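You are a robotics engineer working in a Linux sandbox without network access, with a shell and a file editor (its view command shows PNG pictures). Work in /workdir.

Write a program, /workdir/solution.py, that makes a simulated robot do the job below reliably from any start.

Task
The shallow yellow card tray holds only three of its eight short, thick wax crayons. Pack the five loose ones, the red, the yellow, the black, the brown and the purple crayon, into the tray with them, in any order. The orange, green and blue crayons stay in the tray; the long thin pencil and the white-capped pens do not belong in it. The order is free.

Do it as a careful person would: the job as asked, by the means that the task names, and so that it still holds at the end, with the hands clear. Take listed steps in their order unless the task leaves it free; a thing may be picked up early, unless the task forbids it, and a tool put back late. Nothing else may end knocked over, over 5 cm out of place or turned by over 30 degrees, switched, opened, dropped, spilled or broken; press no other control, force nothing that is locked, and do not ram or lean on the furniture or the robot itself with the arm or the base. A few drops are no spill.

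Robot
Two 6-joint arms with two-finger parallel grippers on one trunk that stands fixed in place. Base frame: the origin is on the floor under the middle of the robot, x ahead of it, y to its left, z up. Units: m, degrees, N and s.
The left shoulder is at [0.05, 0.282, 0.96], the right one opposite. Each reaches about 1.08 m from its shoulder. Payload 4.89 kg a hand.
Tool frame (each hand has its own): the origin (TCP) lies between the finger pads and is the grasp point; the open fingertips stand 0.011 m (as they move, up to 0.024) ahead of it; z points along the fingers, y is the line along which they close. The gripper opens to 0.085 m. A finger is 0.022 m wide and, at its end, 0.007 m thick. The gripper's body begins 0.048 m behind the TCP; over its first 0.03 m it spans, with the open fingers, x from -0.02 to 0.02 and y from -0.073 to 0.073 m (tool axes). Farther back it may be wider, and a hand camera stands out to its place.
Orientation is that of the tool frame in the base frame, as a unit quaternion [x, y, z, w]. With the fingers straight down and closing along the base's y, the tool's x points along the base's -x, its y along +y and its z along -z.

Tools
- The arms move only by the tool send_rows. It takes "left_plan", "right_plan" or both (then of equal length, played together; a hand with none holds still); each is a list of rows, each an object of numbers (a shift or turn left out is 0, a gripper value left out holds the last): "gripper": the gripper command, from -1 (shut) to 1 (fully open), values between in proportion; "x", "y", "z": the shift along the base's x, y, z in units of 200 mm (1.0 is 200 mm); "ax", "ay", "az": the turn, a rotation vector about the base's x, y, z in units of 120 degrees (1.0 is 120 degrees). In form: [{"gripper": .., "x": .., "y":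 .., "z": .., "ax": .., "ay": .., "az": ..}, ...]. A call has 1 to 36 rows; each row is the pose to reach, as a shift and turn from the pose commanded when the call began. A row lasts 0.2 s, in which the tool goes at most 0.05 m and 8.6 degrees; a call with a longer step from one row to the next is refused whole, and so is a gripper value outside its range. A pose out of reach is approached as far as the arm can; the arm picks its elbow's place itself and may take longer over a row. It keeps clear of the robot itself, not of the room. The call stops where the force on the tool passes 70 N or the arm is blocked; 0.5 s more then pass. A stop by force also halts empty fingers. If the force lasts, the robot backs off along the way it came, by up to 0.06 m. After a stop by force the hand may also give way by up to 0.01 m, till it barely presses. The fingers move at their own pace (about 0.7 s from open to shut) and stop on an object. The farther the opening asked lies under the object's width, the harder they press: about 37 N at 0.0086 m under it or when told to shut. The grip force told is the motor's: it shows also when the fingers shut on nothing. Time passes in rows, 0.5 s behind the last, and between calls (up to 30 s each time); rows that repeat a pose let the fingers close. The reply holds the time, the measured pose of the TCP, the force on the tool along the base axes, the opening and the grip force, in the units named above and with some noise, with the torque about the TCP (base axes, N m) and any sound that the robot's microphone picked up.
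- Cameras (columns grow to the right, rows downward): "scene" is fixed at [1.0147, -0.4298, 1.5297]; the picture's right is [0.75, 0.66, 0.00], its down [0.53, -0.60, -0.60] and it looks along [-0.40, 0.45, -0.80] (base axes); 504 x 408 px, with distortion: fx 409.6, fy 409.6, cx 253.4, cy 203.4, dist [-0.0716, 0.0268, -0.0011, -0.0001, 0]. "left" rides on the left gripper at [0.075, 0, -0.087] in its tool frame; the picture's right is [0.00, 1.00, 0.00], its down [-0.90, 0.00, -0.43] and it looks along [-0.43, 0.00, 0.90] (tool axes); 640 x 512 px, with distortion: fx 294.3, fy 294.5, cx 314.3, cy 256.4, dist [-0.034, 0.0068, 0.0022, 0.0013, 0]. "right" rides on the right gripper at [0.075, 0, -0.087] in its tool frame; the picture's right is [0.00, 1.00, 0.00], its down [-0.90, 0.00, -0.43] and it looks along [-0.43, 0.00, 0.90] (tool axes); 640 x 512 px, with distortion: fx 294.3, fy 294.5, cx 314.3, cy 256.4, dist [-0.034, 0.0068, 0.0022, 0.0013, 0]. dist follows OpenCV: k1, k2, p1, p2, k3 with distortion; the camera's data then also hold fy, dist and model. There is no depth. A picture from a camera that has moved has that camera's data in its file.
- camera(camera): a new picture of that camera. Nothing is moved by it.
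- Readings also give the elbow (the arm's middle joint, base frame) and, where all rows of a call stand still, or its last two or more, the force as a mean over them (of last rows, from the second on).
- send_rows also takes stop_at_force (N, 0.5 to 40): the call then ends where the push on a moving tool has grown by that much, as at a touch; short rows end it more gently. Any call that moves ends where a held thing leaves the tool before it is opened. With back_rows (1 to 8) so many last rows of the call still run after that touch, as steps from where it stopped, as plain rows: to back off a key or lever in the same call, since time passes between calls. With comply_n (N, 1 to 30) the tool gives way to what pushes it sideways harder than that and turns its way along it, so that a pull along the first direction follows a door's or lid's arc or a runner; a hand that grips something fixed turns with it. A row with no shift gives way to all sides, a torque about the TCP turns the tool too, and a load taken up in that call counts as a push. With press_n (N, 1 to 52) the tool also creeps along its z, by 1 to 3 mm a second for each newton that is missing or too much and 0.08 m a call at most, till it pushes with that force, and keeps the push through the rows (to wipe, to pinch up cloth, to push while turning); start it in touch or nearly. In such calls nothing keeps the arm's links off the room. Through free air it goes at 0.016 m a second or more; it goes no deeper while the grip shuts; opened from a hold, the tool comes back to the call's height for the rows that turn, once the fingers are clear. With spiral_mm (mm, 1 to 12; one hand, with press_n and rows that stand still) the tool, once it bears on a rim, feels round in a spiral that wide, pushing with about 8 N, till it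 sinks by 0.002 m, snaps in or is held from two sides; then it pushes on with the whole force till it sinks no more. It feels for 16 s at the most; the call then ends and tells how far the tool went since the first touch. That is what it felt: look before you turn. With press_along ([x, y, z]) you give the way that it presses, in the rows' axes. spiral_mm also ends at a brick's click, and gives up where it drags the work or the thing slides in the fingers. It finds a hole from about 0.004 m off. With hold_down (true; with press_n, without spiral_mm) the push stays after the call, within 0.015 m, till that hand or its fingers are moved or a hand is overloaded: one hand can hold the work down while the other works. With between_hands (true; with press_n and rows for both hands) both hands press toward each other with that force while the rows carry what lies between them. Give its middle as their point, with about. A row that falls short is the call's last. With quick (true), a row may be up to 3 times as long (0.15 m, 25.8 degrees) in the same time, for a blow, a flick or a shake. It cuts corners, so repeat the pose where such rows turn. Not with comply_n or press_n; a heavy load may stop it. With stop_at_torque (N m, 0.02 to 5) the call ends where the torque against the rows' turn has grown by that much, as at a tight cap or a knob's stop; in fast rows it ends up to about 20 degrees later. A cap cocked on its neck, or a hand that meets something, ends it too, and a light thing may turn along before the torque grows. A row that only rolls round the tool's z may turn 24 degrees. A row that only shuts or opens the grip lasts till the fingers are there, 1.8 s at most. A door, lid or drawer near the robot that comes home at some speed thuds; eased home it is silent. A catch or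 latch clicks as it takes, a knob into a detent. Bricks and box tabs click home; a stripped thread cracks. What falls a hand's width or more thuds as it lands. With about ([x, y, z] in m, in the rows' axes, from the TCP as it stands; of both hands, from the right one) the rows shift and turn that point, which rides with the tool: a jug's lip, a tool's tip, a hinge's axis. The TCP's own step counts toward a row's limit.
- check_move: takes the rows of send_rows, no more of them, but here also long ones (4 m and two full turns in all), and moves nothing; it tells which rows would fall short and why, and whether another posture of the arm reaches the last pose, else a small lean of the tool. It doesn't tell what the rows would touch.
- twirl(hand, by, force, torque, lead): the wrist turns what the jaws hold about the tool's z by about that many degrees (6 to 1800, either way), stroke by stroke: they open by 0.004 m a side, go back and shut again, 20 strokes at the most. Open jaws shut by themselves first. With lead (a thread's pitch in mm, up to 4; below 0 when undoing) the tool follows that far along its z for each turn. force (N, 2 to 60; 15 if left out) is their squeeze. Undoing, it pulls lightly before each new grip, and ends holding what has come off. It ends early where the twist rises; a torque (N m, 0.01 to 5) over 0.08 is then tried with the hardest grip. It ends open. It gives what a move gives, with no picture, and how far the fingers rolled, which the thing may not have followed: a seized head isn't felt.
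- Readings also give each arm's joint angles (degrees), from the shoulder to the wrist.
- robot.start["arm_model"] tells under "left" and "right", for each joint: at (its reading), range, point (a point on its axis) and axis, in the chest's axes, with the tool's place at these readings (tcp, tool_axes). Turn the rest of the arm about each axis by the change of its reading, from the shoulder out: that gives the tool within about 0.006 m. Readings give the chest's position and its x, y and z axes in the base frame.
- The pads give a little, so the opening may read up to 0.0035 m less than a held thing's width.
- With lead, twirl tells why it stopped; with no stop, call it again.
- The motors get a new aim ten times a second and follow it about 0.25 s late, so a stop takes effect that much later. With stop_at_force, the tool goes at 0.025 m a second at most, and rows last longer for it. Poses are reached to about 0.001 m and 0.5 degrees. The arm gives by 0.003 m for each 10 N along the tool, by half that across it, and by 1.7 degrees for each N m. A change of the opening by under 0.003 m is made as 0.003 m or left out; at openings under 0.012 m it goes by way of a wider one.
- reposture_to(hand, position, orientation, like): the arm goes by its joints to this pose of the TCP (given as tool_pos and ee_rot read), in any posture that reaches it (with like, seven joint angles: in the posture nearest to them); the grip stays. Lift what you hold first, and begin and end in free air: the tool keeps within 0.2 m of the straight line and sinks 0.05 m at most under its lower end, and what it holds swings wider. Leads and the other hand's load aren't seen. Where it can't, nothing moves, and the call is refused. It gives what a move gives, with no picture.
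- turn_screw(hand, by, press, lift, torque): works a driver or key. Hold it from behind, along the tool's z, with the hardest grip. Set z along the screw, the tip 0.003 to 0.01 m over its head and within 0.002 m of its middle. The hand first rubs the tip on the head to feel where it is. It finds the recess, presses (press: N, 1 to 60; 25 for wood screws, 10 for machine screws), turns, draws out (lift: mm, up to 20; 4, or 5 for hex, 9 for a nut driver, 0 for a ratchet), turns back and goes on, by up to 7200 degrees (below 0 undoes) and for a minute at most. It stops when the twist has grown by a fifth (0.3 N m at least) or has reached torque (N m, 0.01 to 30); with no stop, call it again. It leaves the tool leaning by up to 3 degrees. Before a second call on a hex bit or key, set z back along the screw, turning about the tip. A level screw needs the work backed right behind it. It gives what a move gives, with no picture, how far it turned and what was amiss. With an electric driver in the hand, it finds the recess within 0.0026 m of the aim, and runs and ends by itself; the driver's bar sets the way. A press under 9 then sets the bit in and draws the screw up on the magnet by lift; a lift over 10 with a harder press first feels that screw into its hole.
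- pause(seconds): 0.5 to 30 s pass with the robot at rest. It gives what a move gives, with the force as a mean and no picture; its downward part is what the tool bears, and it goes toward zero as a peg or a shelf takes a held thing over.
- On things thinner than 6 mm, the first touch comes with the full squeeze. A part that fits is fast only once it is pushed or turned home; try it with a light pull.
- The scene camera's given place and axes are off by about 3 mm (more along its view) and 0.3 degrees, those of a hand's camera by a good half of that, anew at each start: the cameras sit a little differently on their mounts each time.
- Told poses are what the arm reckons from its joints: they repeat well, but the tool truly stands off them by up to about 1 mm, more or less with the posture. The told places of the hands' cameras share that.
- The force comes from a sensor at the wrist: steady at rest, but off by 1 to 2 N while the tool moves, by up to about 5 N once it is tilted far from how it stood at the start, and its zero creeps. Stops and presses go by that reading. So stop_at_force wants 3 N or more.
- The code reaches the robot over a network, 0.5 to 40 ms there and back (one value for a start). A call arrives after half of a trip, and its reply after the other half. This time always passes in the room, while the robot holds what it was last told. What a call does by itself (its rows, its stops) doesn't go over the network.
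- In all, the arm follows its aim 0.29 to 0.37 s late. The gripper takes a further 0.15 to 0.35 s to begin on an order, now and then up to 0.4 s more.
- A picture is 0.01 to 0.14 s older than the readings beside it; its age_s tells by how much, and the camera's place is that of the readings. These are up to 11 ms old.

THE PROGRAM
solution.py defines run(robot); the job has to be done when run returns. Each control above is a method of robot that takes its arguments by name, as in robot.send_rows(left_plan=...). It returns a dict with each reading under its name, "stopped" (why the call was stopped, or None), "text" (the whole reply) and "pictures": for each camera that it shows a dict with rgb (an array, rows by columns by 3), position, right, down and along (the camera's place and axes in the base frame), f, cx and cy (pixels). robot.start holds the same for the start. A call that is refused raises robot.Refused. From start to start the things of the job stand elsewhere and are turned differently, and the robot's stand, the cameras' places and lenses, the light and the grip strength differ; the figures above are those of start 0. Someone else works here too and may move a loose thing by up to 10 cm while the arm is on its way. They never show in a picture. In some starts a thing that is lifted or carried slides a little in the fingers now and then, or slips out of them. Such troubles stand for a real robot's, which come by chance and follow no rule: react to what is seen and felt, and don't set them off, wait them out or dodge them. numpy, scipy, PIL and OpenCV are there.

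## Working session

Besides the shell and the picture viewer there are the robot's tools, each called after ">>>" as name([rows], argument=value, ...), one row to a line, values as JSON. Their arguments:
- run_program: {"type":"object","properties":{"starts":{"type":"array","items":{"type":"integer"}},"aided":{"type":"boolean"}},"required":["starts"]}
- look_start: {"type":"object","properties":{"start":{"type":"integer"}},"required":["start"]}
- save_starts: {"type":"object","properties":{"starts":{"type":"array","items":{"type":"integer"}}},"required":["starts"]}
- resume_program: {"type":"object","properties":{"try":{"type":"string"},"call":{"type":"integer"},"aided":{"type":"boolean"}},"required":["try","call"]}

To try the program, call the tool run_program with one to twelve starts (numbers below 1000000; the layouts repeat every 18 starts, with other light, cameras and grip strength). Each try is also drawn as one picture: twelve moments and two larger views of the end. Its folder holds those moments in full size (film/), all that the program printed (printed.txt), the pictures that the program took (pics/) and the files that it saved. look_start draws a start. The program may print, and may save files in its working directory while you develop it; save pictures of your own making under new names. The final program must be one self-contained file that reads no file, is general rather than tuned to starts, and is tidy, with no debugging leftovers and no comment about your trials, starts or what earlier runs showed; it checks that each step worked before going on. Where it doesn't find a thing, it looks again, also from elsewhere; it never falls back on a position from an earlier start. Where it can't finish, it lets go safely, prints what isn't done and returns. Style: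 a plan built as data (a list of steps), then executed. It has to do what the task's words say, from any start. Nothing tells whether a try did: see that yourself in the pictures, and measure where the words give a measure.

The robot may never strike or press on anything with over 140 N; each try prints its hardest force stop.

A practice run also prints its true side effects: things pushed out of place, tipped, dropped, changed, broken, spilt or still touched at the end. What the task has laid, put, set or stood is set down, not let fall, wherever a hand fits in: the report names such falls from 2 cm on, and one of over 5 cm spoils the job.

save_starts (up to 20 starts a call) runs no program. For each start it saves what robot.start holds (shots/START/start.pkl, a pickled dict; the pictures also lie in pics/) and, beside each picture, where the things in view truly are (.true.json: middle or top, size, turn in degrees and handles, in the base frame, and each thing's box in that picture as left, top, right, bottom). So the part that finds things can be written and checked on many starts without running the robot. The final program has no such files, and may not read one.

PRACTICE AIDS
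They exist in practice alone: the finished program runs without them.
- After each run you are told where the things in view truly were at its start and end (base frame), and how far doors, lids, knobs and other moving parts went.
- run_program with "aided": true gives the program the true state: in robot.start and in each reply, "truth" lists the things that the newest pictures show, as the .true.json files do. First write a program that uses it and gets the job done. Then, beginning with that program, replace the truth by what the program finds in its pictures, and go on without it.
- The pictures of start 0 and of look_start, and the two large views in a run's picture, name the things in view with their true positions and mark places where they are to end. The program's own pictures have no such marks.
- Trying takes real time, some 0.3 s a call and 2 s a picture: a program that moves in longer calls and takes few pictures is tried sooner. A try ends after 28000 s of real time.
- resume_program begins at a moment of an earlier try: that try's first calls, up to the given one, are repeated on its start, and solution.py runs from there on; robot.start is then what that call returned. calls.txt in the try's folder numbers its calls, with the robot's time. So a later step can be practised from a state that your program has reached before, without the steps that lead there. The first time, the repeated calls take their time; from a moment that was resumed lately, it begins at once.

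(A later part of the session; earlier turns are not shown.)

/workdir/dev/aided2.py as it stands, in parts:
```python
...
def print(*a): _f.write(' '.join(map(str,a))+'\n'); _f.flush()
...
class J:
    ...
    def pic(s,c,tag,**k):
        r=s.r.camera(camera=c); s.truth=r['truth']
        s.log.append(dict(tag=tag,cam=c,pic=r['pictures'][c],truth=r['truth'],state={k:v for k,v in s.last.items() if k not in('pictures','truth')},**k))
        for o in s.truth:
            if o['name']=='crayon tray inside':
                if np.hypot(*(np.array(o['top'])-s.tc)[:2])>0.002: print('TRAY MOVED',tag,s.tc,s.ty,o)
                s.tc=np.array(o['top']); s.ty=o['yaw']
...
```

```bash
cd /workdir; ls; ls dev runs shots; cat dev/aided3.py
```

```text
dev
pics
runs
shots
solution.py
start0
dev:
aided1.py
aided2.py
aided3.py
lib0.py
m_left0.jpg
m_left1.jpg
m_right0.jpg
m_right1.jpg
m_scene0.jpg
m_scene1.jpg
mont.py
z.png

runs:
002_start0
003_start17
003_start5
003_start6
003_start7
004_start14
004_start3
004_start6
004_start7
004_start8
004_start9
005_start1
005_start10
005_start11
005_start12
005_start13
005_start15
005_start16
005_start2
005_start24
005_start27
005_start35
005_start4

shots:
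0
1
10
11
12
13
14
15
16
17
2
3
4
5
6
7
8
9
import numpy as np, pickle
_f=open('trace.txt','w')
def print(*a): _f.write(' '.join(map(str,a))+'\n'); _f.flush()
from scipy.spatial.transform import Rotation as Rot
from scipy.optimize import linear_sum_assignment
DOWN=Rot.from_quat([0,1,0,0]); UP=np.array([0,0,1.]); HANDS=('left','right'); TZ=0.76
def rot(a):
    a=np.asarray(a,float)
    return Rot.from_euler('ZXY',a*[1,1,-1],degrees=True)*DOWN     # yaw, roll, pitch
def head(y): return np.array([np.cos(np.radians(y)),np.sin(np.radians(y)),0])
def wrap(a): return (a+180)%360-180
class Arm:
    def __init__(s,start,h):
        m=start['arm_model'][h]; P=np.array(m['point'])+start['chest position']; n=np.array(m['axis'][1]); tcp=np.array(m['tcp'])+start['chest position']
        fl=lambda v:np.linalg.norm(v-(v@n)*n)
        s.base=P[0]; s.a=fl(P[3]-P[1]); s.b=fl(P[4]-P[3]); ax=np.array(m['axis'][5]); s.d5=abs((P[6]-P[5])@ax)
        W=P[5]+((P[6]-P[5])@ax)*ax; s.d6=np.linalg.norm(tcp-W); s.off=(W-s.base)@n
    def bend(s,p,R):
        z=R.apply([0,0,1]); W=p-s.d6*z-s.base; r=np.hypot(W[...,0],W[...,1])
        ph=np.arctan2(W[...,1],W[...,0])-np.arcsin(s.off/r); n=np.stack([-np.sin(ph),np.cos(ph),0*ph],-1)
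        f=np.cross(z,n); f/=np.linalg.norm(f,axis=-1,keepdims=True)
        Q=W-s.d5*f-s.off*n; D=(Q*Q).sum(-1)
        return np.degrees(np.arccos(np.clip((D-s.a**2-s.b**2)/(2*s.a*s.b),-1,1)))
def ext(w): return np.interp(w,[0.01,0.025,0.04,0.06,0.085],[0.0242,0.024,0.0226,0.019,0.011])
def low(R,w):
    M=R.as_matrix(); return -M[...,2,2]*ext(w)+np.abs(M[...,2,0])*0.011+np.abs(M[...,2,1])*(w/2+0.007)
class J:
    def __init__(s,r):
        s.r=r; s.last=r.start; s.log=[]; s.arm={h:Arm(r.start,h) for h in HANDS}; s.truth=r.start['truth']; s.cmd={h:s.pose(h) for h in HANDS}
    def pose(s,h):
        return np.array(s.last[h+'_tool_pos']),(Rot.from_quat(s.last[h+'_ee_rot'])*DOWN.inv()).as_euler('ZXY',degrees=True)*[1,1,-1]
    def go(s,h,p=None,a=None,w=None,step=0.03,hold=0,tag='',**k):
        p0,a0=s.cmd[h]; p=p0 if p is None else np.array(p,float); a=a0 if a is None else np.array(a,float)
        n=int(max(1,np.ceil(np.linalg.norm(p-p0)/step),np.ceil(np.abs(a-a0).sum()/7)))
        n=min(n,36-hold); rows=[]
        for i in list(range(1,n+1))+[n]*hold:
            f=i/n; row=dict(zip(['x','y','z','ax','ay','az'],map(float,np.r_[(p-p0)*f/.2,(rot(a0+(a-a0)*f)*rot(a0).inv()).as_rotvec(degrees=True)/120])))
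            if w is not None: row['gripper']=w/0.085*2-1
            rows.append(row)
        r=s.last=s.r.send_rows(**{h+'_plan':rows},**k); q,b=s.pose(h)
        f=float(np.clip((q-p0)@(p-p0)/max((p-p0)@(p-p0),1e-12),-1,1)) if r['stopped'] else 1; s.cmd[h]=(p0+f*(p-p0),a0+f*(a-a0))
        print(' ',tag,h,'t',r['t'],'err',np.round((q-p)*1000,1),np.round(b-a,1),'F',r[h+'_wrist_force'],'w',r[h+'_width'],r[h+'_grip_force'],'elb',r[h+'_joint angles'][3],round(float(s.arm[h].bend(q,rot(b))),1),(r['stopped'] or '')[:110],{k:v for k,v in r.items() if 'sound' in k or 'hear' in k} or '')
        return r
    def pic(s,c,tag,**k):
        r=s.r.camera(camera=c); s.truth=r['truth']
        s.log.append(dict(tag=tag,cam=c,pic=r['pictures'][c],truth=r['truth'],state={k:v for k,v in s.last.items() if k not in('pictures','truth')},**k))
        for o in s.truth:
            if o['name']=='crayon tray inside':
                if np.hypot(*(np.array(o['top'])-s.tc)[:2])>0.002: print('TRAY MOVED',tag,s.tc,s.ty,o)
                s.tc=np.array(o['top']); s.ty=o['yaw']
    def crayons(s): return [o for o in s.truth if o['name']=='wax crayon']
    def inside(s):
        out=[]
        for o in s.crayons():
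            d=np.array(o['centre'])-s.tc; u,v=d@head(s.ty),d@head(s.ty+90)
            if abs(u)<0.066 and abs(v)<0.048: out.append((round(float(u)*1000,1),round(float(v)*1000,1),round(float(d[2])*1000),(o['yaw']-s.ty+90)%180-90,o['tilt']))
        return sorted(out)
    def near(s,p): return min(s.crayons(),key=lambda o:np.linalg.norm(np.array(o['centre'])-p))
    def options(s,h,pts,yaw,rolls,hov):
        out={}
        for pitch in range(-30,31,5):
            A=np.array([(wrap(yaw+f),r,pitch) for f in(0,180) for r in rolls],float); R=rot(A); z=R.apply([0,0,1])
            b=np.min([s.arm[h].bend(p-0.02*z+UP*dz,R) for p in pts for dz in(0,hov)],0)
            c=np.abs(A[:,1])*1.5+np.maximum(0,30-b)*0.7+(b<15)*1000+np.maximum(0,np.abs(A[:,0])-90)*0.1+(np.abs(A[:,0])>135)*1000
            out[pitch]=(c.min(),A[c.argmin()])
        return out
    def plan(s,c,yaw,lanes):
        best=None
        for h in HANDS:
            a=s.options(h,[c],yaw,(-5,0,5),0.05); b=s.options(h,[s.tc+head(s.ty)*u for u in lanes],s.ty+90,range(-30,31,3),0.04)
            for p in a:
                k=a[p][0]+b[p][0]+abs(p)+(0 if (c[1]>s.tc[1])==(h=='left') else 3)
                if best is None or k<best[0]: best=(k,h,a[p][1],b[p][1])
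        return best
def run(robot):
    j=J(robot)
    try: job(j)
    finally: pickle.dump(j.log,open('log.pkl','wb'))
def job(j):
    o=[o for o in j.truth if o['name']=='crayon tray inside'][0]; j.tc=np.array(o['top']); j.ty=o['yaw']
    todo=[np.array(o['centre']) for o in j.crayons() if o['centre'][2]<0.766]
    park={'left':[0.55,0.40,1.0],'right':[0.55,-0.40,1.0]}
    print('tray',j.tc,j.ty)
    for h,sg in(('left',1),('right',-1)):
        j.go(h,[min(j.tc[0],0.85)-0.02,j.tc[1]+sg*0.17,TZ+0.19],[0,0,-10],tag='survey'); j.pic(h,'survey')
    n=3; fails=0; nb=-0.034
    while todo and fails<3:
        lanes=lambda n:(-0.058+0.012*(n-1)+0.025,)
        C=np.array([[j.plan(c,0,lanes(n+k))[0] for k in range(len(todo))] for c in todo]); i,k=linear_sum_assignment(C**2)
        c=todo.pop(int(i[k==0][0])); yaw=0
        cost,h,a,b=j.plan(c,yaw,lanes(n)); print('CRAYON',c,h,a,b,round(cost,1))
        oth=HANDS[h=='left']
        if np.linalg.norm(j.pose(oth)[0]-park[oth])>0.01: j.go(oth,park[oth],[0,0,0],step=0.04,tag='park')
        for _ in range(3):
            R=rot(a); z=R.apply([0,0,1]); g=(low(R,0.024)+0.0008-0.005)/-z[2]; p=c-g*z
            j.go(h,p+UP*0.05,a,w=0.024,step=0.04,tag='hover'); j.pic(h,'hover',target=c)
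            o=j.near(c)
            if np.linalg.norm(o['centre']-c)<0.003 and abs((o['yaw']+90-yaw+90)%180-90)<3: break
            print('MOVED',c,o); c=np.array(o['centre']); yaw=o['yaw']+90
            cost,h2,a,b=j.plan(c,yaw,lanes(n))
            if h2!=h: j.go(h,park[h],[0,0,0],step=0.04,tag='park'); h=h2
        j.go(h,p+UP*0.004,a,step=0.012,tag='down',stop_at_force=6)
        j.go(h,p-UP*0.005,a,step=0.001,tag='touch',stop_at_force=4)
        q,aa=j.pose(h); print('   table',round(q[2]-low(rot(aa),0.024),4))
        j.go(h,j.cmd[h][0]+UP*0.0008,a); j.go(h,w=0.005,hold=1,tag='close'); q,aa=j.pose(h)
        j.go(h,p+UP*0.035,a,step=0.012,tag='lift'); j.pic(h,'held')
        def inhand(tag):
            q,aa=j.pose(h); o=j.near(q); d=rot(aa).inv().apply(np.array(o['centre'])-q)
            print('   inhand',tag,np.round(d*1000,1),'g',round(g*1000,1),o['tilt'],o['yaw']); 
            if j.last[h+'_width']<0.008 or np.linalg.norm(d)>0.05: print('LOST',tag,o,j.last['text'][-400:]); todo.append(np.array(o['centre'])); return None
            if np.linalg.norm(d-[0,0,g])>0.002 or abs(o['tilt']-90)>1: print('SLID',tag,np.round(d*1000,1),o)
            return d
        d=inhand('held')
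        if d is None: fails+=1; continue
        Rb=rot(b); f=nb+0.023; tgt=lambda u,dz:j.tc+head(j.ty)*u+UP*(0.005+dz)-Rb.apply(d*[1,0,1])
        j.go(h,tgt(f,0.028),b,tag='carry'); j.pic(h,'over'); d=inhand('over')
        if d is None: fails+=1; continue
        j.go(h,tgt(f,0.006),b,step=0.005,tag='enter',stop_at_force=4)
        j.go(h,tgt(f,-0.004),b,step=0.001,tag='floor',stop_at_force=4); dz=j.pose(h)[0][2]-tgt(f,0)[2]; print('   floor',round(dz*1000,1))
        j.go(h,j.cmd[h][0]+UP*0.0008,b)
        j.go(h,w=0.014,hold=1,tag='open')
        j.go(h,j.cmd[h][0]-Rb.apply([0,0,0.02]),b,step=0.006,tag='out'); j.pic(h,'laid'); print('   laid',[x[:2]+x[3:4] for x in j.inside()[-3:]],'hand',round(f*1000,1))
        me=j.inside()[-1][0]/1000; b2=b
        if n<7:
          at=lambda u,dz,R:j.tc+head(j.ty)*u+UP*(low(R,0.014)+dz)-R.apply([0,0,0.021])*[1,1,0]
          A=np.array([(wrap(j.ty+f),r,p) for f in(0,180) for r in range(-20,21,2) for p in range(-20,21,2)],float); R=rot(A)
          bd=np.min([j.arm[h].bend(j.tc+head(j.ty)*u+UP*0.04-R.apply([0,0,0.021]),R) for u in(me,me+0.02)],0)
          b2=A[np.argmin(np.abs(A[:,1:]).sum(1)+1000*(bd<20)+1000*(np.abs(A[:,0])>135)+0.02*np.abs(A[:,0]))]; R2=rot(b2)
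          j.go(h,at(me+0.020,0.025,R2),b2,tag='behind')
          j.go(h,at(me+0.020,0.004,R2),step=0.005,tag='enter2',stop_at_force=4)
          j.go(h,at(me+0.020,-0.004,R2),step=0.001,tag='floor2',stop_at_force=4); dz=j.cmd[h][0][2]-at(0,0,R2)[2]
          j.go(h,at(me+0.020,dz+0.0015,R2)); tc=j.tc.copy()
          r=j.go(h,at(nb+0.0115+0.016,dz+0.0015,R2),step=0.002,tag='push',stop_at_force=4); q=j.pose(h)[0]; j.pic(h,'pushed')
          print('   PUSH lean',b2[1:],'shovel',round(float(-R2.apply([0,0,57])@head(j.ty))),'floor',round(dz*1000,1),'F',r[h+'_wrist_force'][2],'hand',round((q-at(0,0,R2))@head(j.ty)*1000,1),[x[:1]+x[3:4] for x in j.inside()[-2:]],'tray',np.round((j.tc-tc)*1000)[:2])
          j.go(h,j.cmd[h][0]+head(j.ty)*0.003); j.go(h,j.cmd[h][0]+UP*0.03,step=0.01)
        v=j.tc+UP*0.10; a2=[b2[0],0,0]
        while j.arm[h].bend(v,rot(a2))<25: v=v-0.01*(v-j.arm[h].base)*[1,1,0]
        j.go(h,v,a2,w=0.085,tag='view'); j.pic(h,'tray'); print('   after',j.inside())
        n+=1; nb=j.inside()[-1][0]/1000
    j.pic('scene','end')
```

```bash
cd /workdir; cat dev/lib0.py; ls runs/005_start4; cat runs/005_start4/trace.txt | head -80
```

```text
import numpy as np, pickle, json
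from scipy.spatial.transform import Rotation as Rot
DOWN=Rot.from_quat([0,1,0,0])
def ori(yaw,pitch=0,roll=0):
    return Rot.from_euler('z',yaw,degrees=True)*Rot.from_euler('x',roll,degrees=True)*Rot.from_euler('y',-pitch,degrees=True)*DOWN
class H:
    def __init__(s,robot):
        s.r=robot; s.last=robot.start; s.log=[]
        s.cmd={h:(np.array(s.last[h+'_tool_pos']),Rot.from_quat(s.last[h+'_ee_rot'])) for h in('left','right')}
    def rep(s,h,tag):
        r=s.last;p,R=s.cmd[h]
        e=(Rot.from_quat(r[h+'_ee_rot'])*R.inv()).as_rotvec(degrees=True)
        print(tag,'t',r['t'],'pos',r[h+'_tool_pos'],'err',np.round((r[h+'_tool_pos']-p)*1000,1),np.round(e,2),'F',r[h+'_wrist_force'],'w',r[h+'_width'],r[h+'_grip_force'],r['stopped'],list(r.get('pictures',{})),'elb',r[h+'_joint angles'][3])
    def go(s,h,p=None,R=None,w=None,step=0.03,hold=1,tag='go',**k):
        p0,R0=s.cmd[h]; p=p0 if p is None else np.array(p,float); R=R0 if R is None else R
        rv=(R*R0.inv()).as_rotvec(degrees=True); d=p-p0
        n=int(max(1,np.ceil(np.linalg.norm(d)/step),np.ceil(np.linalg.norm(rv)/7)))
        rows=[]
        for i in list(range(1,n+1))+[n]*hold:
            f=i/n; row=dict(zip(['x','y','z','ax','ay','az'],map(float,np.r_[d*f/.2,rv*f/120])))
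            if w is not None: row['gripper']=w/0.085*2-1
            rows.append(row)
        s.last=s.r.send_rows(**{h+'_plan':rows},**k); s.cmd[h]=(p,R)
        s.rep(h,tag)
        if s.last['stopped']: print(s.last['text']); s.cmd[h]=(np.array(s.last[h+'_tool_pos']),R)
        return s.last
    def pic(s,c,tag):
        r=s.r.camera(camera=c); s.log.append(dict(tag=tag,cam=c,pic=r['pictures'][c],truth=r.get('truth'),state={k:v for k,v in s.last.items() if k not in('pictures','truth')})); return r
    def save(s): pickle.dump(s.log,open('log.pkl','wb'))
def things(r,name):
    t=r['truth']
    if isinstance(t,dict): t=t.get('things',t)
    return [o for o in t if o['name']==name]
calls.txt
film
film.png
log.pkl
pics
printed.txt
solution.py
trace.txt
tray [0.851 0.124 0.762] 24.0
  survey left t 2.3 err [-0.9 -0.1 -0.1] [-0.  0.  0.] F [-0.5, -0.5, 0.1] w 0.0851 0.1 elb 45.8 45.9  
  survey right t 5.0 err [-4.7 -1.7  1. ] [-0.   0.1  0.4] F [0.6, -0.4, 0.5] w 0.0851 0.1 elb 4.0 4.2  
CRAYON [ 0.85  -0.17   0.765] right [0. 0. 0.] [-66.  12.   0.] 19.7
  park left t 7.8 err [-0.6  0.5  0.3] [-0.  -0.1  0.1] F [0.3, -0.6, 0.2] w 0.0851 0.1 elb 110.6 110.6  
  hover right t 9.5 err [-4.5 -2.2  1.7] [0.  0.2 0.2] F [0.3, -0.3, 0.2] w 0.0243 0.0 elb 56.1 56.1  
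  down right t 12.1 err [-4.3 -2.2  2. ] [0.  0.2 0.2] F [0.0, -0.4, 0.4] w 0.0243 0.1 elb 57.8 57.8  
  touch right t 14.9 err [-4.2 -2.4  4.5] [0.  0.1 0.2] F [0.4, 0.3, 0.8] w 0.0243 0.6 elb 58.0 58.0 stopped in row 10 (right hand): the force on the tool changed by as much as was asked; the commanded pose now  
   table 0.7602
   right t 15.8 err [-4.3 -2.3  0.1] [0.  0.2 0.2] F [0.2, -0.1, 0.3] w 0.0243 0.1 elb 58.0 58.0  
  close right t 17.5 err [-4.3 -2.3  0.1] [0.  0.2 0.2] F [-0.1, 0.0, 0.3] w 0.0101 25.3 elb 58.0 58.0  
  lift right t 18.8 err [-4.4 -2.4 -0. ] [0.  0.2 0.2] F [0.1, -0.2, -0.1] w 0.0101 25.5 elb 56.9 56.9  
   inhand held [-3.3  0.3 20.8] g 19.8 90 -90.0
SLID held [-3.3  0.3 20.8] {'name': 'wax crayon', 'centre': [0.849, -0.172, 0.799], 'size': [0.01, 0.01, 0.086], 'yaw': -90.0, 'tilt': 90, 'foot_top_z': [0.795, 0.804]}
  carry right t 21.9 err [-5.5 -2.1  0. ] [-0.   0.   0.1] F [-0.5, 0.1, -0.2] w 0.0101 24.9 elb 31.7 31.7  
   inhand over [-3.9  0.4 20.9] g 19.8 90 -156.0
SLID over [-3.9  0.4 20.9] {'name': 'wax crayon', 'centre': [0.836, 0.117, 0.795], 'size': [0.01, 0.01, 0.086], 'yaw': -156.0, 'tilt': 90, 'foot_top_z': [0.79, 0.801]}
  enter right t 23.6 err [-4.7 -2.1 -0.3] [-0.   0.1  0.1] F [-0.7, 0.1, -0.3] w 0.0101 24.6 elb 32.3 32.4  
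  floor right t 25.2 err [-4.3 -2.   8.6] [-0.   0.   0.1] F [-0.1, -0.3, 0.9] w 0.0101 25.4 elb 32.1 32.1 stopped in row 6 (right hand): the force on the tool changed by as much as was asked; the commanded pose now l 
   floor 4.6
   right t 26.1 err [-4.4 -2.   0.2] [-0.   0.   0.1] F [-0.4, 0.2, 0.1] w 0.0101 25.7 elb 32.2 32.1  
  open right t 27.6 err [-4.4 -1.9  0.5] [-0.   0.1  0.3] F [-0.4, 0.2, -0.1] w 0.0137 0.1 elb 32.2 32.2  
  out right t 29.1 err [-4.7 -1.7  0.1] [-0.   0.1  0.3] F [-0.6, 0.1, 0.0] w 0.0137 0.1 elb 33.6 33.6  
   laid [(-46.1, -0.3, 0.0), (-34.4, -1.1, 0.0), (-15.2, 0.2, 0.0)] hand -11.0
  behind right t 33.2 err [-4.3 -2.6  0.1] [ 0.2 -0.1  0.2] F [-0.6, 0.5, 0.0] w 0.0137 0.1 elb 28.5 28.5  
  enter2 right t 34.9 err [-4.4 -2.5  0.3] [ 0.1 -0.1  0.2] F [-0.7, 0.4, 0.3] w 0.0137 0.0 elb 29.2 29.2  
  floor2 right t 37.2 err [-4.4 -2.6  4.5] [ 0.1 -0.1  0.2] F [-0.7, 0.3, 1.1] w 0.0137 0.1 elb 29.3 29.4 stopped in row 9 (right hand): the force on the tool changed by as much as was asked; the commanded pose now l 
   right t 38.1 err [-4.3 -2.5 -0.4] [ 0.1 -0.1  0.2] F [-1.0, 0.1, 0.3] w 0.0137 0.1 elb 29.4 29.3  
  push right t 40.0 err [-4.2 -2.4 -0.4] [ 0.1 -0.1  0.2] F [-0.3, 0.5, -0.1] w 0.0137 0.0 elb 35.0 34.9  
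   PUSH lean [ 0. 14.] shovel -14 floor 0.5 F -0.1 hand -11.3 [(-37.6, 0.0), (-27.7, 0.0)] tray [0. 0.]
   right t 40.9 err [-4.8 -1.4 -0.3] [ 0.1 -0.1  0.2] F [-1.1, 0.2, 0.0] w 0.0137 0.0 elb 33.5 33.4  
   right t 42.4 err [-4.9 -1.8 -0.4] [ 0.1 -0.1  0.2] F [-0.8, 0.0, -0.3] w 0.0137 0.1 elb 32.5 32.5  
  view right t 44.4 err [-4.6 -2.2 -0.1] [ 0.1 -0.1  0.6] F [-0.4, 0.1, 0.1] w 0.0851 0.0 elb 34.1 33.9  
   after [(-58.2, -0.4, 5, 0.0, 90), (-47.0, 0.1, 5, 0.0, 90), (-37.6, -0.8, 5, 0.0, 90), (-26.4, -0.3, 5, 0.0, 90)]
CRAYON [0.85  0.3   0.765] left [0. 0. 0.] [-66.   0.   0.] 0.0
  park right t 48.1 err [-4.9 -2.1 -0.6] [0.2 0.2 0.2] F [0.2, -0.3, 0.3] w 0.0851 0.0 elb 111.4 111.4  
  hover left t 50.8 err [-0.6 -0.3 -0.6] [-0.  0. -0.] F [-0.2, -0.3, 0.2] w 0.0239 0.1 elb 62.9 63.0  
  down left t 53.3 err [-0.4 -0.2  0.6] [-0.   0.   0.1] F [-0.1, -0.4, 0.5] w 0.0239 0.0 elb 64.6 64.7  
  touch left t 55.8 err [-0.2  0.   3.9] [-0.  0. -0.] F [-0.1, -0.1, 1.5] w 0.0239 0.0 elb 64.7 64.6 stopped in row 10 (left hand): the force on the tool changed by as much as was asked; the commanded pose now l 
   table 0.7597
   left t 56.7 err [-0.4 -0.3  0.3] [-0.   0.   0.1] F [0.1, -0.3, 0.3] w 0.0239 0.0 elb 64.7 64.8  
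  close left t 58.4 err [-0.3 -0.4  0.3] [-0.   0.   0.1] F [-0.1, -0.3, 0.4] w 0.0101 24.5 elb 64.7 64.8  
  lift left t 59.7 err [ 0.1  0.2 -0.1] [-0.   0.   0.1] F [-0.4, -0.6, 0.2] w 0.0101 24.2 elb 63.5 63.6  
   inhand held [ 0.1 -0.2 19.7] g 19.8 90 -90.0
  carry left t 62.4 err [ 0.2 -0.1 -0.1] [-0.1  0.  -0. ] F [0.1, -0.3, 0.2] w 0.0101 24.4 elb 50.9 50.8  
   inhand over [-0.3 -0.3 19.6] g 19.8 90 -156.0
  enter left t 64.1 err [ 0.  -0.6 -0.4] [-0.  -0.1  0.1] F [-0.2, 0.0, 0.3] w 0.0101 24.4 elb 51.8 51.8  
  floor left t 66.9 err [ 0.  -0.8  4. ] [-0.   0.1  0.1] F [0.1, -0.5, 0.9] w 0.0101 24.5 elb 52.0 52.1 stopped in row 11 (left hand): the force on the tool changed by as much as was asked; the commanded pose now l 
   floor 0.0
   left t 67.8 err [-0.3 -0.7 -0.1] [-0.   0.1  0.1] F [-0.5, -0.4, -0.1] w 0.0101 24.3 elb 52.0 52.2  
  open left t 69.1 err [0.7 0.1 0.1] [-0.   0.1  0.1] F [-0.4, -0.5, 0.2] w 0.0137 0.3 elb 51.8 52.0  
  out left t 70.5 err [ 0.1 -0.5 -0.4] [-0.1  0.1  0.1] F [0.2, -0.3, -0.3] w 0.0137 0.0 elb 51.2 51.4  
   laid [(-37.6, -0.8, 0.0), (-26.4, -0.3, 0.0), (-3.1, 0.3, 0.0)] hand -3.4
  behind left t 73.9 err [-0.   0.6 -0.8] [ 0.1 -0.   0.1] F [-0.3, -0.1, -0.1] w 0.0137 0.1 elb 46.1 46.4  
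  enter2 left t 75.6 err [ 0.2  0.3 -0.1] [ 0.  -0.   0.1] F [-0.2, -0.5, 0.1] w 0.0137 0.0 elb 47.0 47.1  
  floor2 left t 77.9 err [0.1 0.2 3.8] [ 0.  -0.   0.1] F [0.2, -0.4, 1.2] w 0.0137 0.1 elb 47.0 47.2 stopped in row 9 (left hand): the force on the tool changed by as much as was asked; the commanded pose now li 
   left t 78.8 err [ 0.1  0.2 -0.5] [ 0.  -0.   0.1] F [-0.4, -0.3, 0.6] w 0.0137 0.1 elb 47.0 47.2  
  push left t 81.1 err [ 0.2 -0.4 -0.6] [ 0.  -0.   0.1] F [0.0, -0.6, 0.5] w 0.0137 0.0 elb 50.9 50.9  
   PUSH lean [0. 0.] shovel 0 floor -0.2 F 0.5 hand 1.1 [(-26.8, 0.0), (-14.3, 0.0)] tray [0. 0.]
   left t 82.0 err [ 0.2  0.3 -0.2] [ 0.  0. -0.] F [-0.2, -0.3, 0.2] w 0.0137 0.1 elb 50.2 50.2  
   left t 83.5 err [0.1 0.3 0.3] [ 0.  -0.   0.1] F [-0.5, -0.3, 0.2] w 0.0137 0.0 elb 49.1 49.2  
  view left t 85.3 err [-0.3  0.3 -0.4] [ 0.  -0.   0.2] F [0.1, -0.3, -0.4] w 0.0847 0.1 elb 48.0 48.0  
   after [(-58.2, -0.4, 5, 0.0, 90), (-47.0, 0.1, 5, 0.0, 90), (-37.6, -0.8, 5, 0.0, 90), (-26.8, -1.2, 5, 0.0, 90), (-13.4, -0.6, 5, 0.0, 90)]
CRAYON [0.85  0.23  0.765] left [0. 0. 0.] [-66.   0.   0.] 0.0
  hover left t 86.9 err [ 0.   0.1 -0. ] [-0.1 -0.3  0.2] F [-0.3, -0.2, -0.1] w 0.0243 0.1 elb 59.4 59.5  
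  down left t 89.5 err [0.1 0.  0.1] [-0.  -0.2  0.2] F [-0.2, -0.2, 0.3] w 0.0243 0.1 elb 61.1 61.1  
  touch left t 92.0 err [-0.1 -0.2  3.9] [-0.  -0.2  0.2] F [0.4, -0.5, 0.9] w 0.0243 0.2 elb 61.2 61.3 stopped in row 10 (left hand): the force on the tool changed by as much as was asked; the commanded pose now l 
   table 0.7596
   left t 92.9 err [-0.1 -0.3  0.3] [-0.  -0.2  0.2] F [-0.2, -0.3, 0.1] w 0.0243 0.0 elb 61.2 61.2  
  close left t 95.0 err [-0.1 -0.3  0.4] [-0.  -0.2  0.2] F [-0.2, -0.6, 0.0] w 0.0101 24.9 elb 61.2 61.2  
  lift left t 96.3 err [-0.3 -0.1 -0.2] [-0.  -0.2  0.2] F [0.1, -0.2, -0.1] w 0.0101 25.2 elb 60.1 60.2  
   inhand held [-0.2  0.2 20.6] g 19.8 90 -90.0
  carry left t 99.1 err [ 0.5 -0.1 -0. ] [-0.  -0.1 -0.2] F [-0.2, -0.3, 0.2] w 0.0101 25.7 elb 47.3 47.3  
   inhand over [ 0.  -0.1 19.6] g 19.8 90 -156.0
  enter left t 100.8 err [ 0.2 -0.2 -0.1] [ 0.1 -0.1 -0.1] F [-0.2, -0.6, 0.2] w 0.0101 24.7 elb 48.3 48.4  
  floor left t 103.5 err [ 0.3 -0.2  3.8] [ 0.1 -0.1  0.1] F [0.1, -0.7, 1.0] w 0.0101 25.5 elb 48.6 48.7 stopped in row 11 (left hand): the force on the tool changed by as much as was asked; the commanded pose now l 
   floor -0.2
   left t 104.4 err [0.3 0.  0.2] [ 0.1 -0.1 -0.1] F [-0.1, -0.5, 0.2] w 0.0101 24.8 elb 48.5 48.6  
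  open left t 105.9 err [ 0.3 -0.1  0.2] [ 0.1 -0.1 -0.1] F [-0.3, -0.7, 0.3] w 0.0137 0.0 elb 48.5 48.6  
  out left t 107.4 err [ 0.2 -0.2 -0.1] [ 0.1 -0.1 -0.1] F [-0.4, -0.4, -0.1] w 0.0137 0.1 elb 47.8 47.9  
```

```bash
cd /workdir; cat > dev/data.py <<'E'
import pickle,glob,json,numpy as np,cv2
def logs():
    out=[]
    for f in sorted(glob.glob('/workdir/runs/00[345]_start*/log.pkl')):
        for i,e in enumerate(pickle.load(open(f,'rb'))):
            e['id']=f.split('/')[-2]+':%d'%i; out.append(e)
    return out
def shots():
    out=[]
    for s in range(18):
        st=pickle.load(open(f'/workdir/shots/{s}/start.pkl','rb'))
        for c,p in st['pictures'].items():
            f=glob.glob(f'/workdir/shots/{s}/pics/*{c}*.true.json')[0]
            out.append(dict(id=f'shot{s}:{c}',tag='start',cam=c,pic=p,truth=json.load(open(f))['things'],state=st))
    return out
def mont(ims,cols,name):
    h=max(i.shape[0] for i in ims); w=max(i.shape[1] for i in ims)
    rows=(len(ims)+cols-1)//cols; M=np.zeros((rows*h,cols*w,3),np.uint8)
    for k,i in enumerate(ims): M[k//cols*h:k//cols*h+i.shape[0],k%cols*w:k%cols*w+i.shape[1]]=i
    cv2.imwrite(name,M[...,::-1],[cv2.IMWRITE_JPEG_QUALITY,92] if name.endswith('jpg') else [])
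E
cd dev; python -c "
from data import *
L=logs(); print(len(L))
import collections; print(collections.Counter(e['tag'] for e in L))
E=[e for e in L if e['id'].startswith('005_start13')]
print([(e['id'],e['tag']) for e in E][:16])
mont([E[i]['pic']['rgb'] for i in (0,2,3,4,5,7)],3,'m.jpg')
print(E[0]['truth'])
"
```

```text
694
Counter({'hover': 110, 'held': 110, 'over': 110, 'laid': 110, 'tray': 110, 'pushed': 78, 'survey': 44, 'end': 22})
[('005_start13:0', 'survey'), ('005_start13:1', 'survey'), ('005_start13:2', 'hover'), ('005_start13:3', 'held'), ('005_start13:4', 'over'), ('005_start13:5', 'laid'), ('005_start13:6', 'pushed'), ('005_start13:7', 'tray'), ('005_start13:8', 'hover'), ('005_start13:9', 'held'), ('005_start13:10', 'over'), ('005_start13:11', 'laid'), ('005_start13:12', 'pushed'), ('005_start13:13', 'tray'), ('005_start13:14', 'hover'), ('005_start13:15', 'held')]
[{'name': 'wax crayon', 'centre': [0.8, 0.3, 0.765], 'size': [0.01, 0.01, 0.086], 'yaw': -90.0, 'tilt': 90, 'foot_top_z': [0.76, 0.77]}, {'name': 'crayon tray inside', 'top': [0.775, 0.109, 0.762], 'size': [0.126, 0.092], 'yaw': -30.0}, {'name': 'wax crayon', 'centre': [0.8, 0.23, 0.765], 'size': [0.01, 0.01, 0.086], 'yaw': -90.0, 'tilt': 90, 'foot_top_z': [0.76, 0.77]}, {'name': 'wax crayon', 'centre': [0.8, -0.03, 0.765], 'size': [0.01, 0.01, 0.086], 'yaw': -90.0, 'tilt': 90, 'foot_top_z': [0.76, 0.77]}, {'name': 'wax crayon', 'centre': [0.8, -0.1, 0.765], 'size': [0.01, 0.01, 0.086], 'yaw': -90.0, 'tilt': 90, 'foot_top_z': [0.76, 0.77]}, {'name': 'wax crayon', 'centre': [0.8, -0.17, 0.765], 'size': [0.01, 0.01, 0.086], 'yaw': -90.0, 'tilt': 90, 'foot_top_z': [0.76, 0.77]}, {'name': 'wax crayon', 'centre': [0.725, 0.138, 0.767], 'size': [0.01, 0.01, 0.086], 'yaw': -30.0, 'tilt': 90, 'foot_top_z':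 [0.762, 0.772]}, {'name': 'wax crayon', 'centre': [0.745, 0.126, 0.767], 'size': [0.01, 0.01, 0.086], 'yaw': -30.0, 'tilt': 90, 'foot_top_z': [0.762, 0.772]}, {'name': 'wax crayon', 'centre': [0.735, 0.132, 0.767], 'size': [0.01, 0.01, 0.086], 'yaw': 150.0, 'tilt': 90, 'foot_top_z': [0.762, 0.772]}, {'name': 'crayon tray', 'centre': [0.775, 0.109, 0.769], 'size': [0.135, 0.1, 0.018], 'yaw': -30.0, 'tilt': 0, 'foot_top_z': [0.76, 0.778]}, {'name': 'compass head', 'centre': [0.981, 0.199, 0.765], 'moves': 'turns', 'axis': [0.04, 0.05, 1.0], 'pivot': [0.981, 0.199, 0.765], 'now': 11.8, 'shut_open': [0.0, 48.0]}, {'name': 'compass needle leg', 'centre': [1.02, 0.196, 0.764], 'handles': [[1.031, 0.193, 0.764]], 'moves': 'turns', 'axis': [0.04, 0.05, 1.0], 'pivot': [0.981, 0.199, 0.765], 'now': 23.6, 'shut_open': [6.0, 90.0]}, {'name': 'drawing compass', 'centre': [1.013, 0.175, 0.765], 'size': [0.046, 0.066, 0.01], 'yaw': -90.0, 'tilt': 4, 'foot_top_z': [0.758, 0.772]}, {'name': 'short pencil', 'centre': [1.025, 0.162, 0.765], 'size': [0.074, 0.008, 0.007], 'yaw': -15.0, 'tilt': 3, 'foot_top_z': [0.761, 0.77]}, {'name': 'compass clamp nut', 'centre': [1.039, 0.15, 0.765], 'handles': [[1.039, 0.15, 0.765]], 'moves': 'turns', 'axis': [-0.24, -0.97, 0.06], 'pivot': [1.039, 0.15, 0.765], 'now': 0.0, 'shut_open': [0.0, 180.0]}, {'name': 'drawing sheet', 'centre': [1.038, 0.418, 0.76], 'corners': [[1.147, 0.563, 0.76], [0.937, 0.569, 0.76], [0.929, 0.272, 0.76], [1.139, 0.267, 0.76]], 'top_z': 0.76, 'own_corners': [[0.937, 0.569, 0.76], [0.929, 0.272, 0.76], [1.139, 0.267, 0.76], [1.147, 0.563, 0.76]], 'lies_open': 1.0}]
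```

View /workdir/dev/m.jpg

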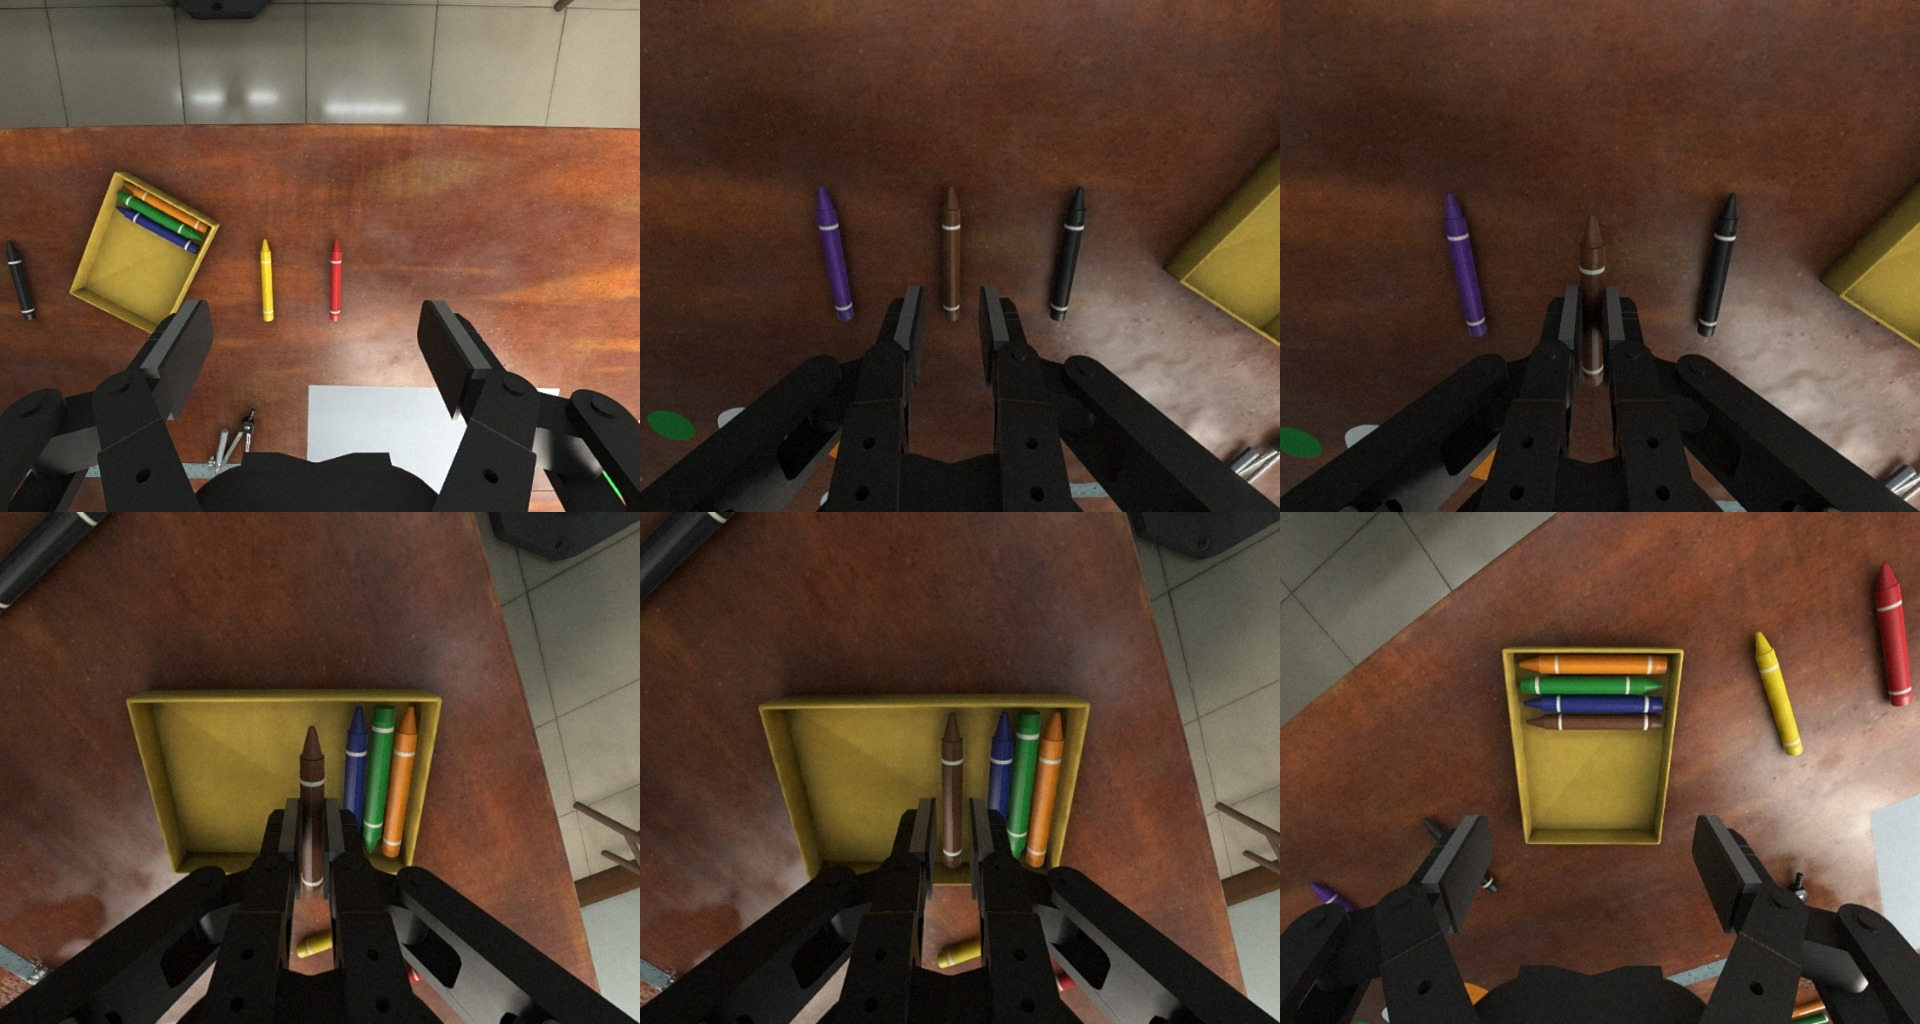

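```bash
cd /workdir/dev; cat > cam.py <<'E'
import numpy as np, cv2
UP=np.array([0,0,1.])
def head(y): 
    a=np.radians(y); return np.stack([np.cos(a),np.sin(a),0*a],-1)
def unit(v): return v/np.linalg.norm(v,axis=-1,keepdims=True)
class View:
    def __init__(s,pic):
        s.rgb=np.asarray(pic['rgb'],np.float32); s.eye=np.array(pic['position'],float)
        s.axes=np.array([pic['right'],pic['down'],pic['along']],float)
        s.K=np.array([[pic['f'],0,pic['cx']],[0,pic.get('fy',pic['f']),pic['cy']],[0,0,1.]]); s.dist=np.array(pic.get('dist',[0]*5),float)
    def project(s,P):
        c=(np.asarray(P)-s.eye)@s.axes.T; z=np.maximum(c[...,2],1e-3)
        x=np.clip(c[...,0]/z,-1.6,1.6); y=np.clip(c[...,1]/z,-1.6,1.6); k1,k2,p1,p2,k3=s.dist; r=x*x+y*y; g=1+r*(k1+r*(k2+r*k3))
        return np.stack([s.K[0,0]*(x*g+2*p1*x*y+p2*(r+2*x*x))+s.K[0,2],s.K[1,1]*(y*g+p1*(r+2*y*y)+2*p2*x*y)+s.K[1,2]],-1)
    def at(s,P,img=None):
        px=s.project(P).astype(np.float32); img=s.rgb if img is None else img
        return cv2.remap(img,px.reshape(-1,px.shape[-2],2),None,cv2.INTER_LINEAR).reshape(px.shape[:-1]+img.shape[2:])
    def strip(s,c,d,S,T,R=0.005):
        n=s.eye-c; n=unit(n-(n@d)*d); b=np.cross(d,n)
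        return c+S[None,:,None]*d+(T[:,None]*b+np.sqrt(np.maximum(0,R*R-T*T))[:,None]*n)[:,None]
E
cat > t1.py <<'E'
from data import *; from cam import *
L=logs(); ims=[]; S=np.arange(-0.055,0.055,0.00025); T=np.arange(-0.010,0.0101,0.00025)
import random; random.seed(1)
for e in random.sample([e for e in L if e['tag'] in('hover','tray','survey')],14):
    v=View(e['pic'])
    for o in e['truth']:
        if o['name']!='wax crayon': continue
        c=np.array(o['centre']); d=head(o['yaw']-90.); px=v.project(np.array([c-d*.045,c+d*.045]))
        if px.min()<0 or px[:,0].max()>640 or px[:,1].max()>340: continue
        im=v.at(v.strip(c,d,S,T)).astype(np.uint8).copy()
        for s in(-0.043,-0.0325,0.021,0.043): im[:6,int((s+0.055)/0.00025)]=255
        ims.append(im)
print(len(ims)); mont(ims[:52],4,'m.jpg')
E
python t1.py
```

```text
62
```

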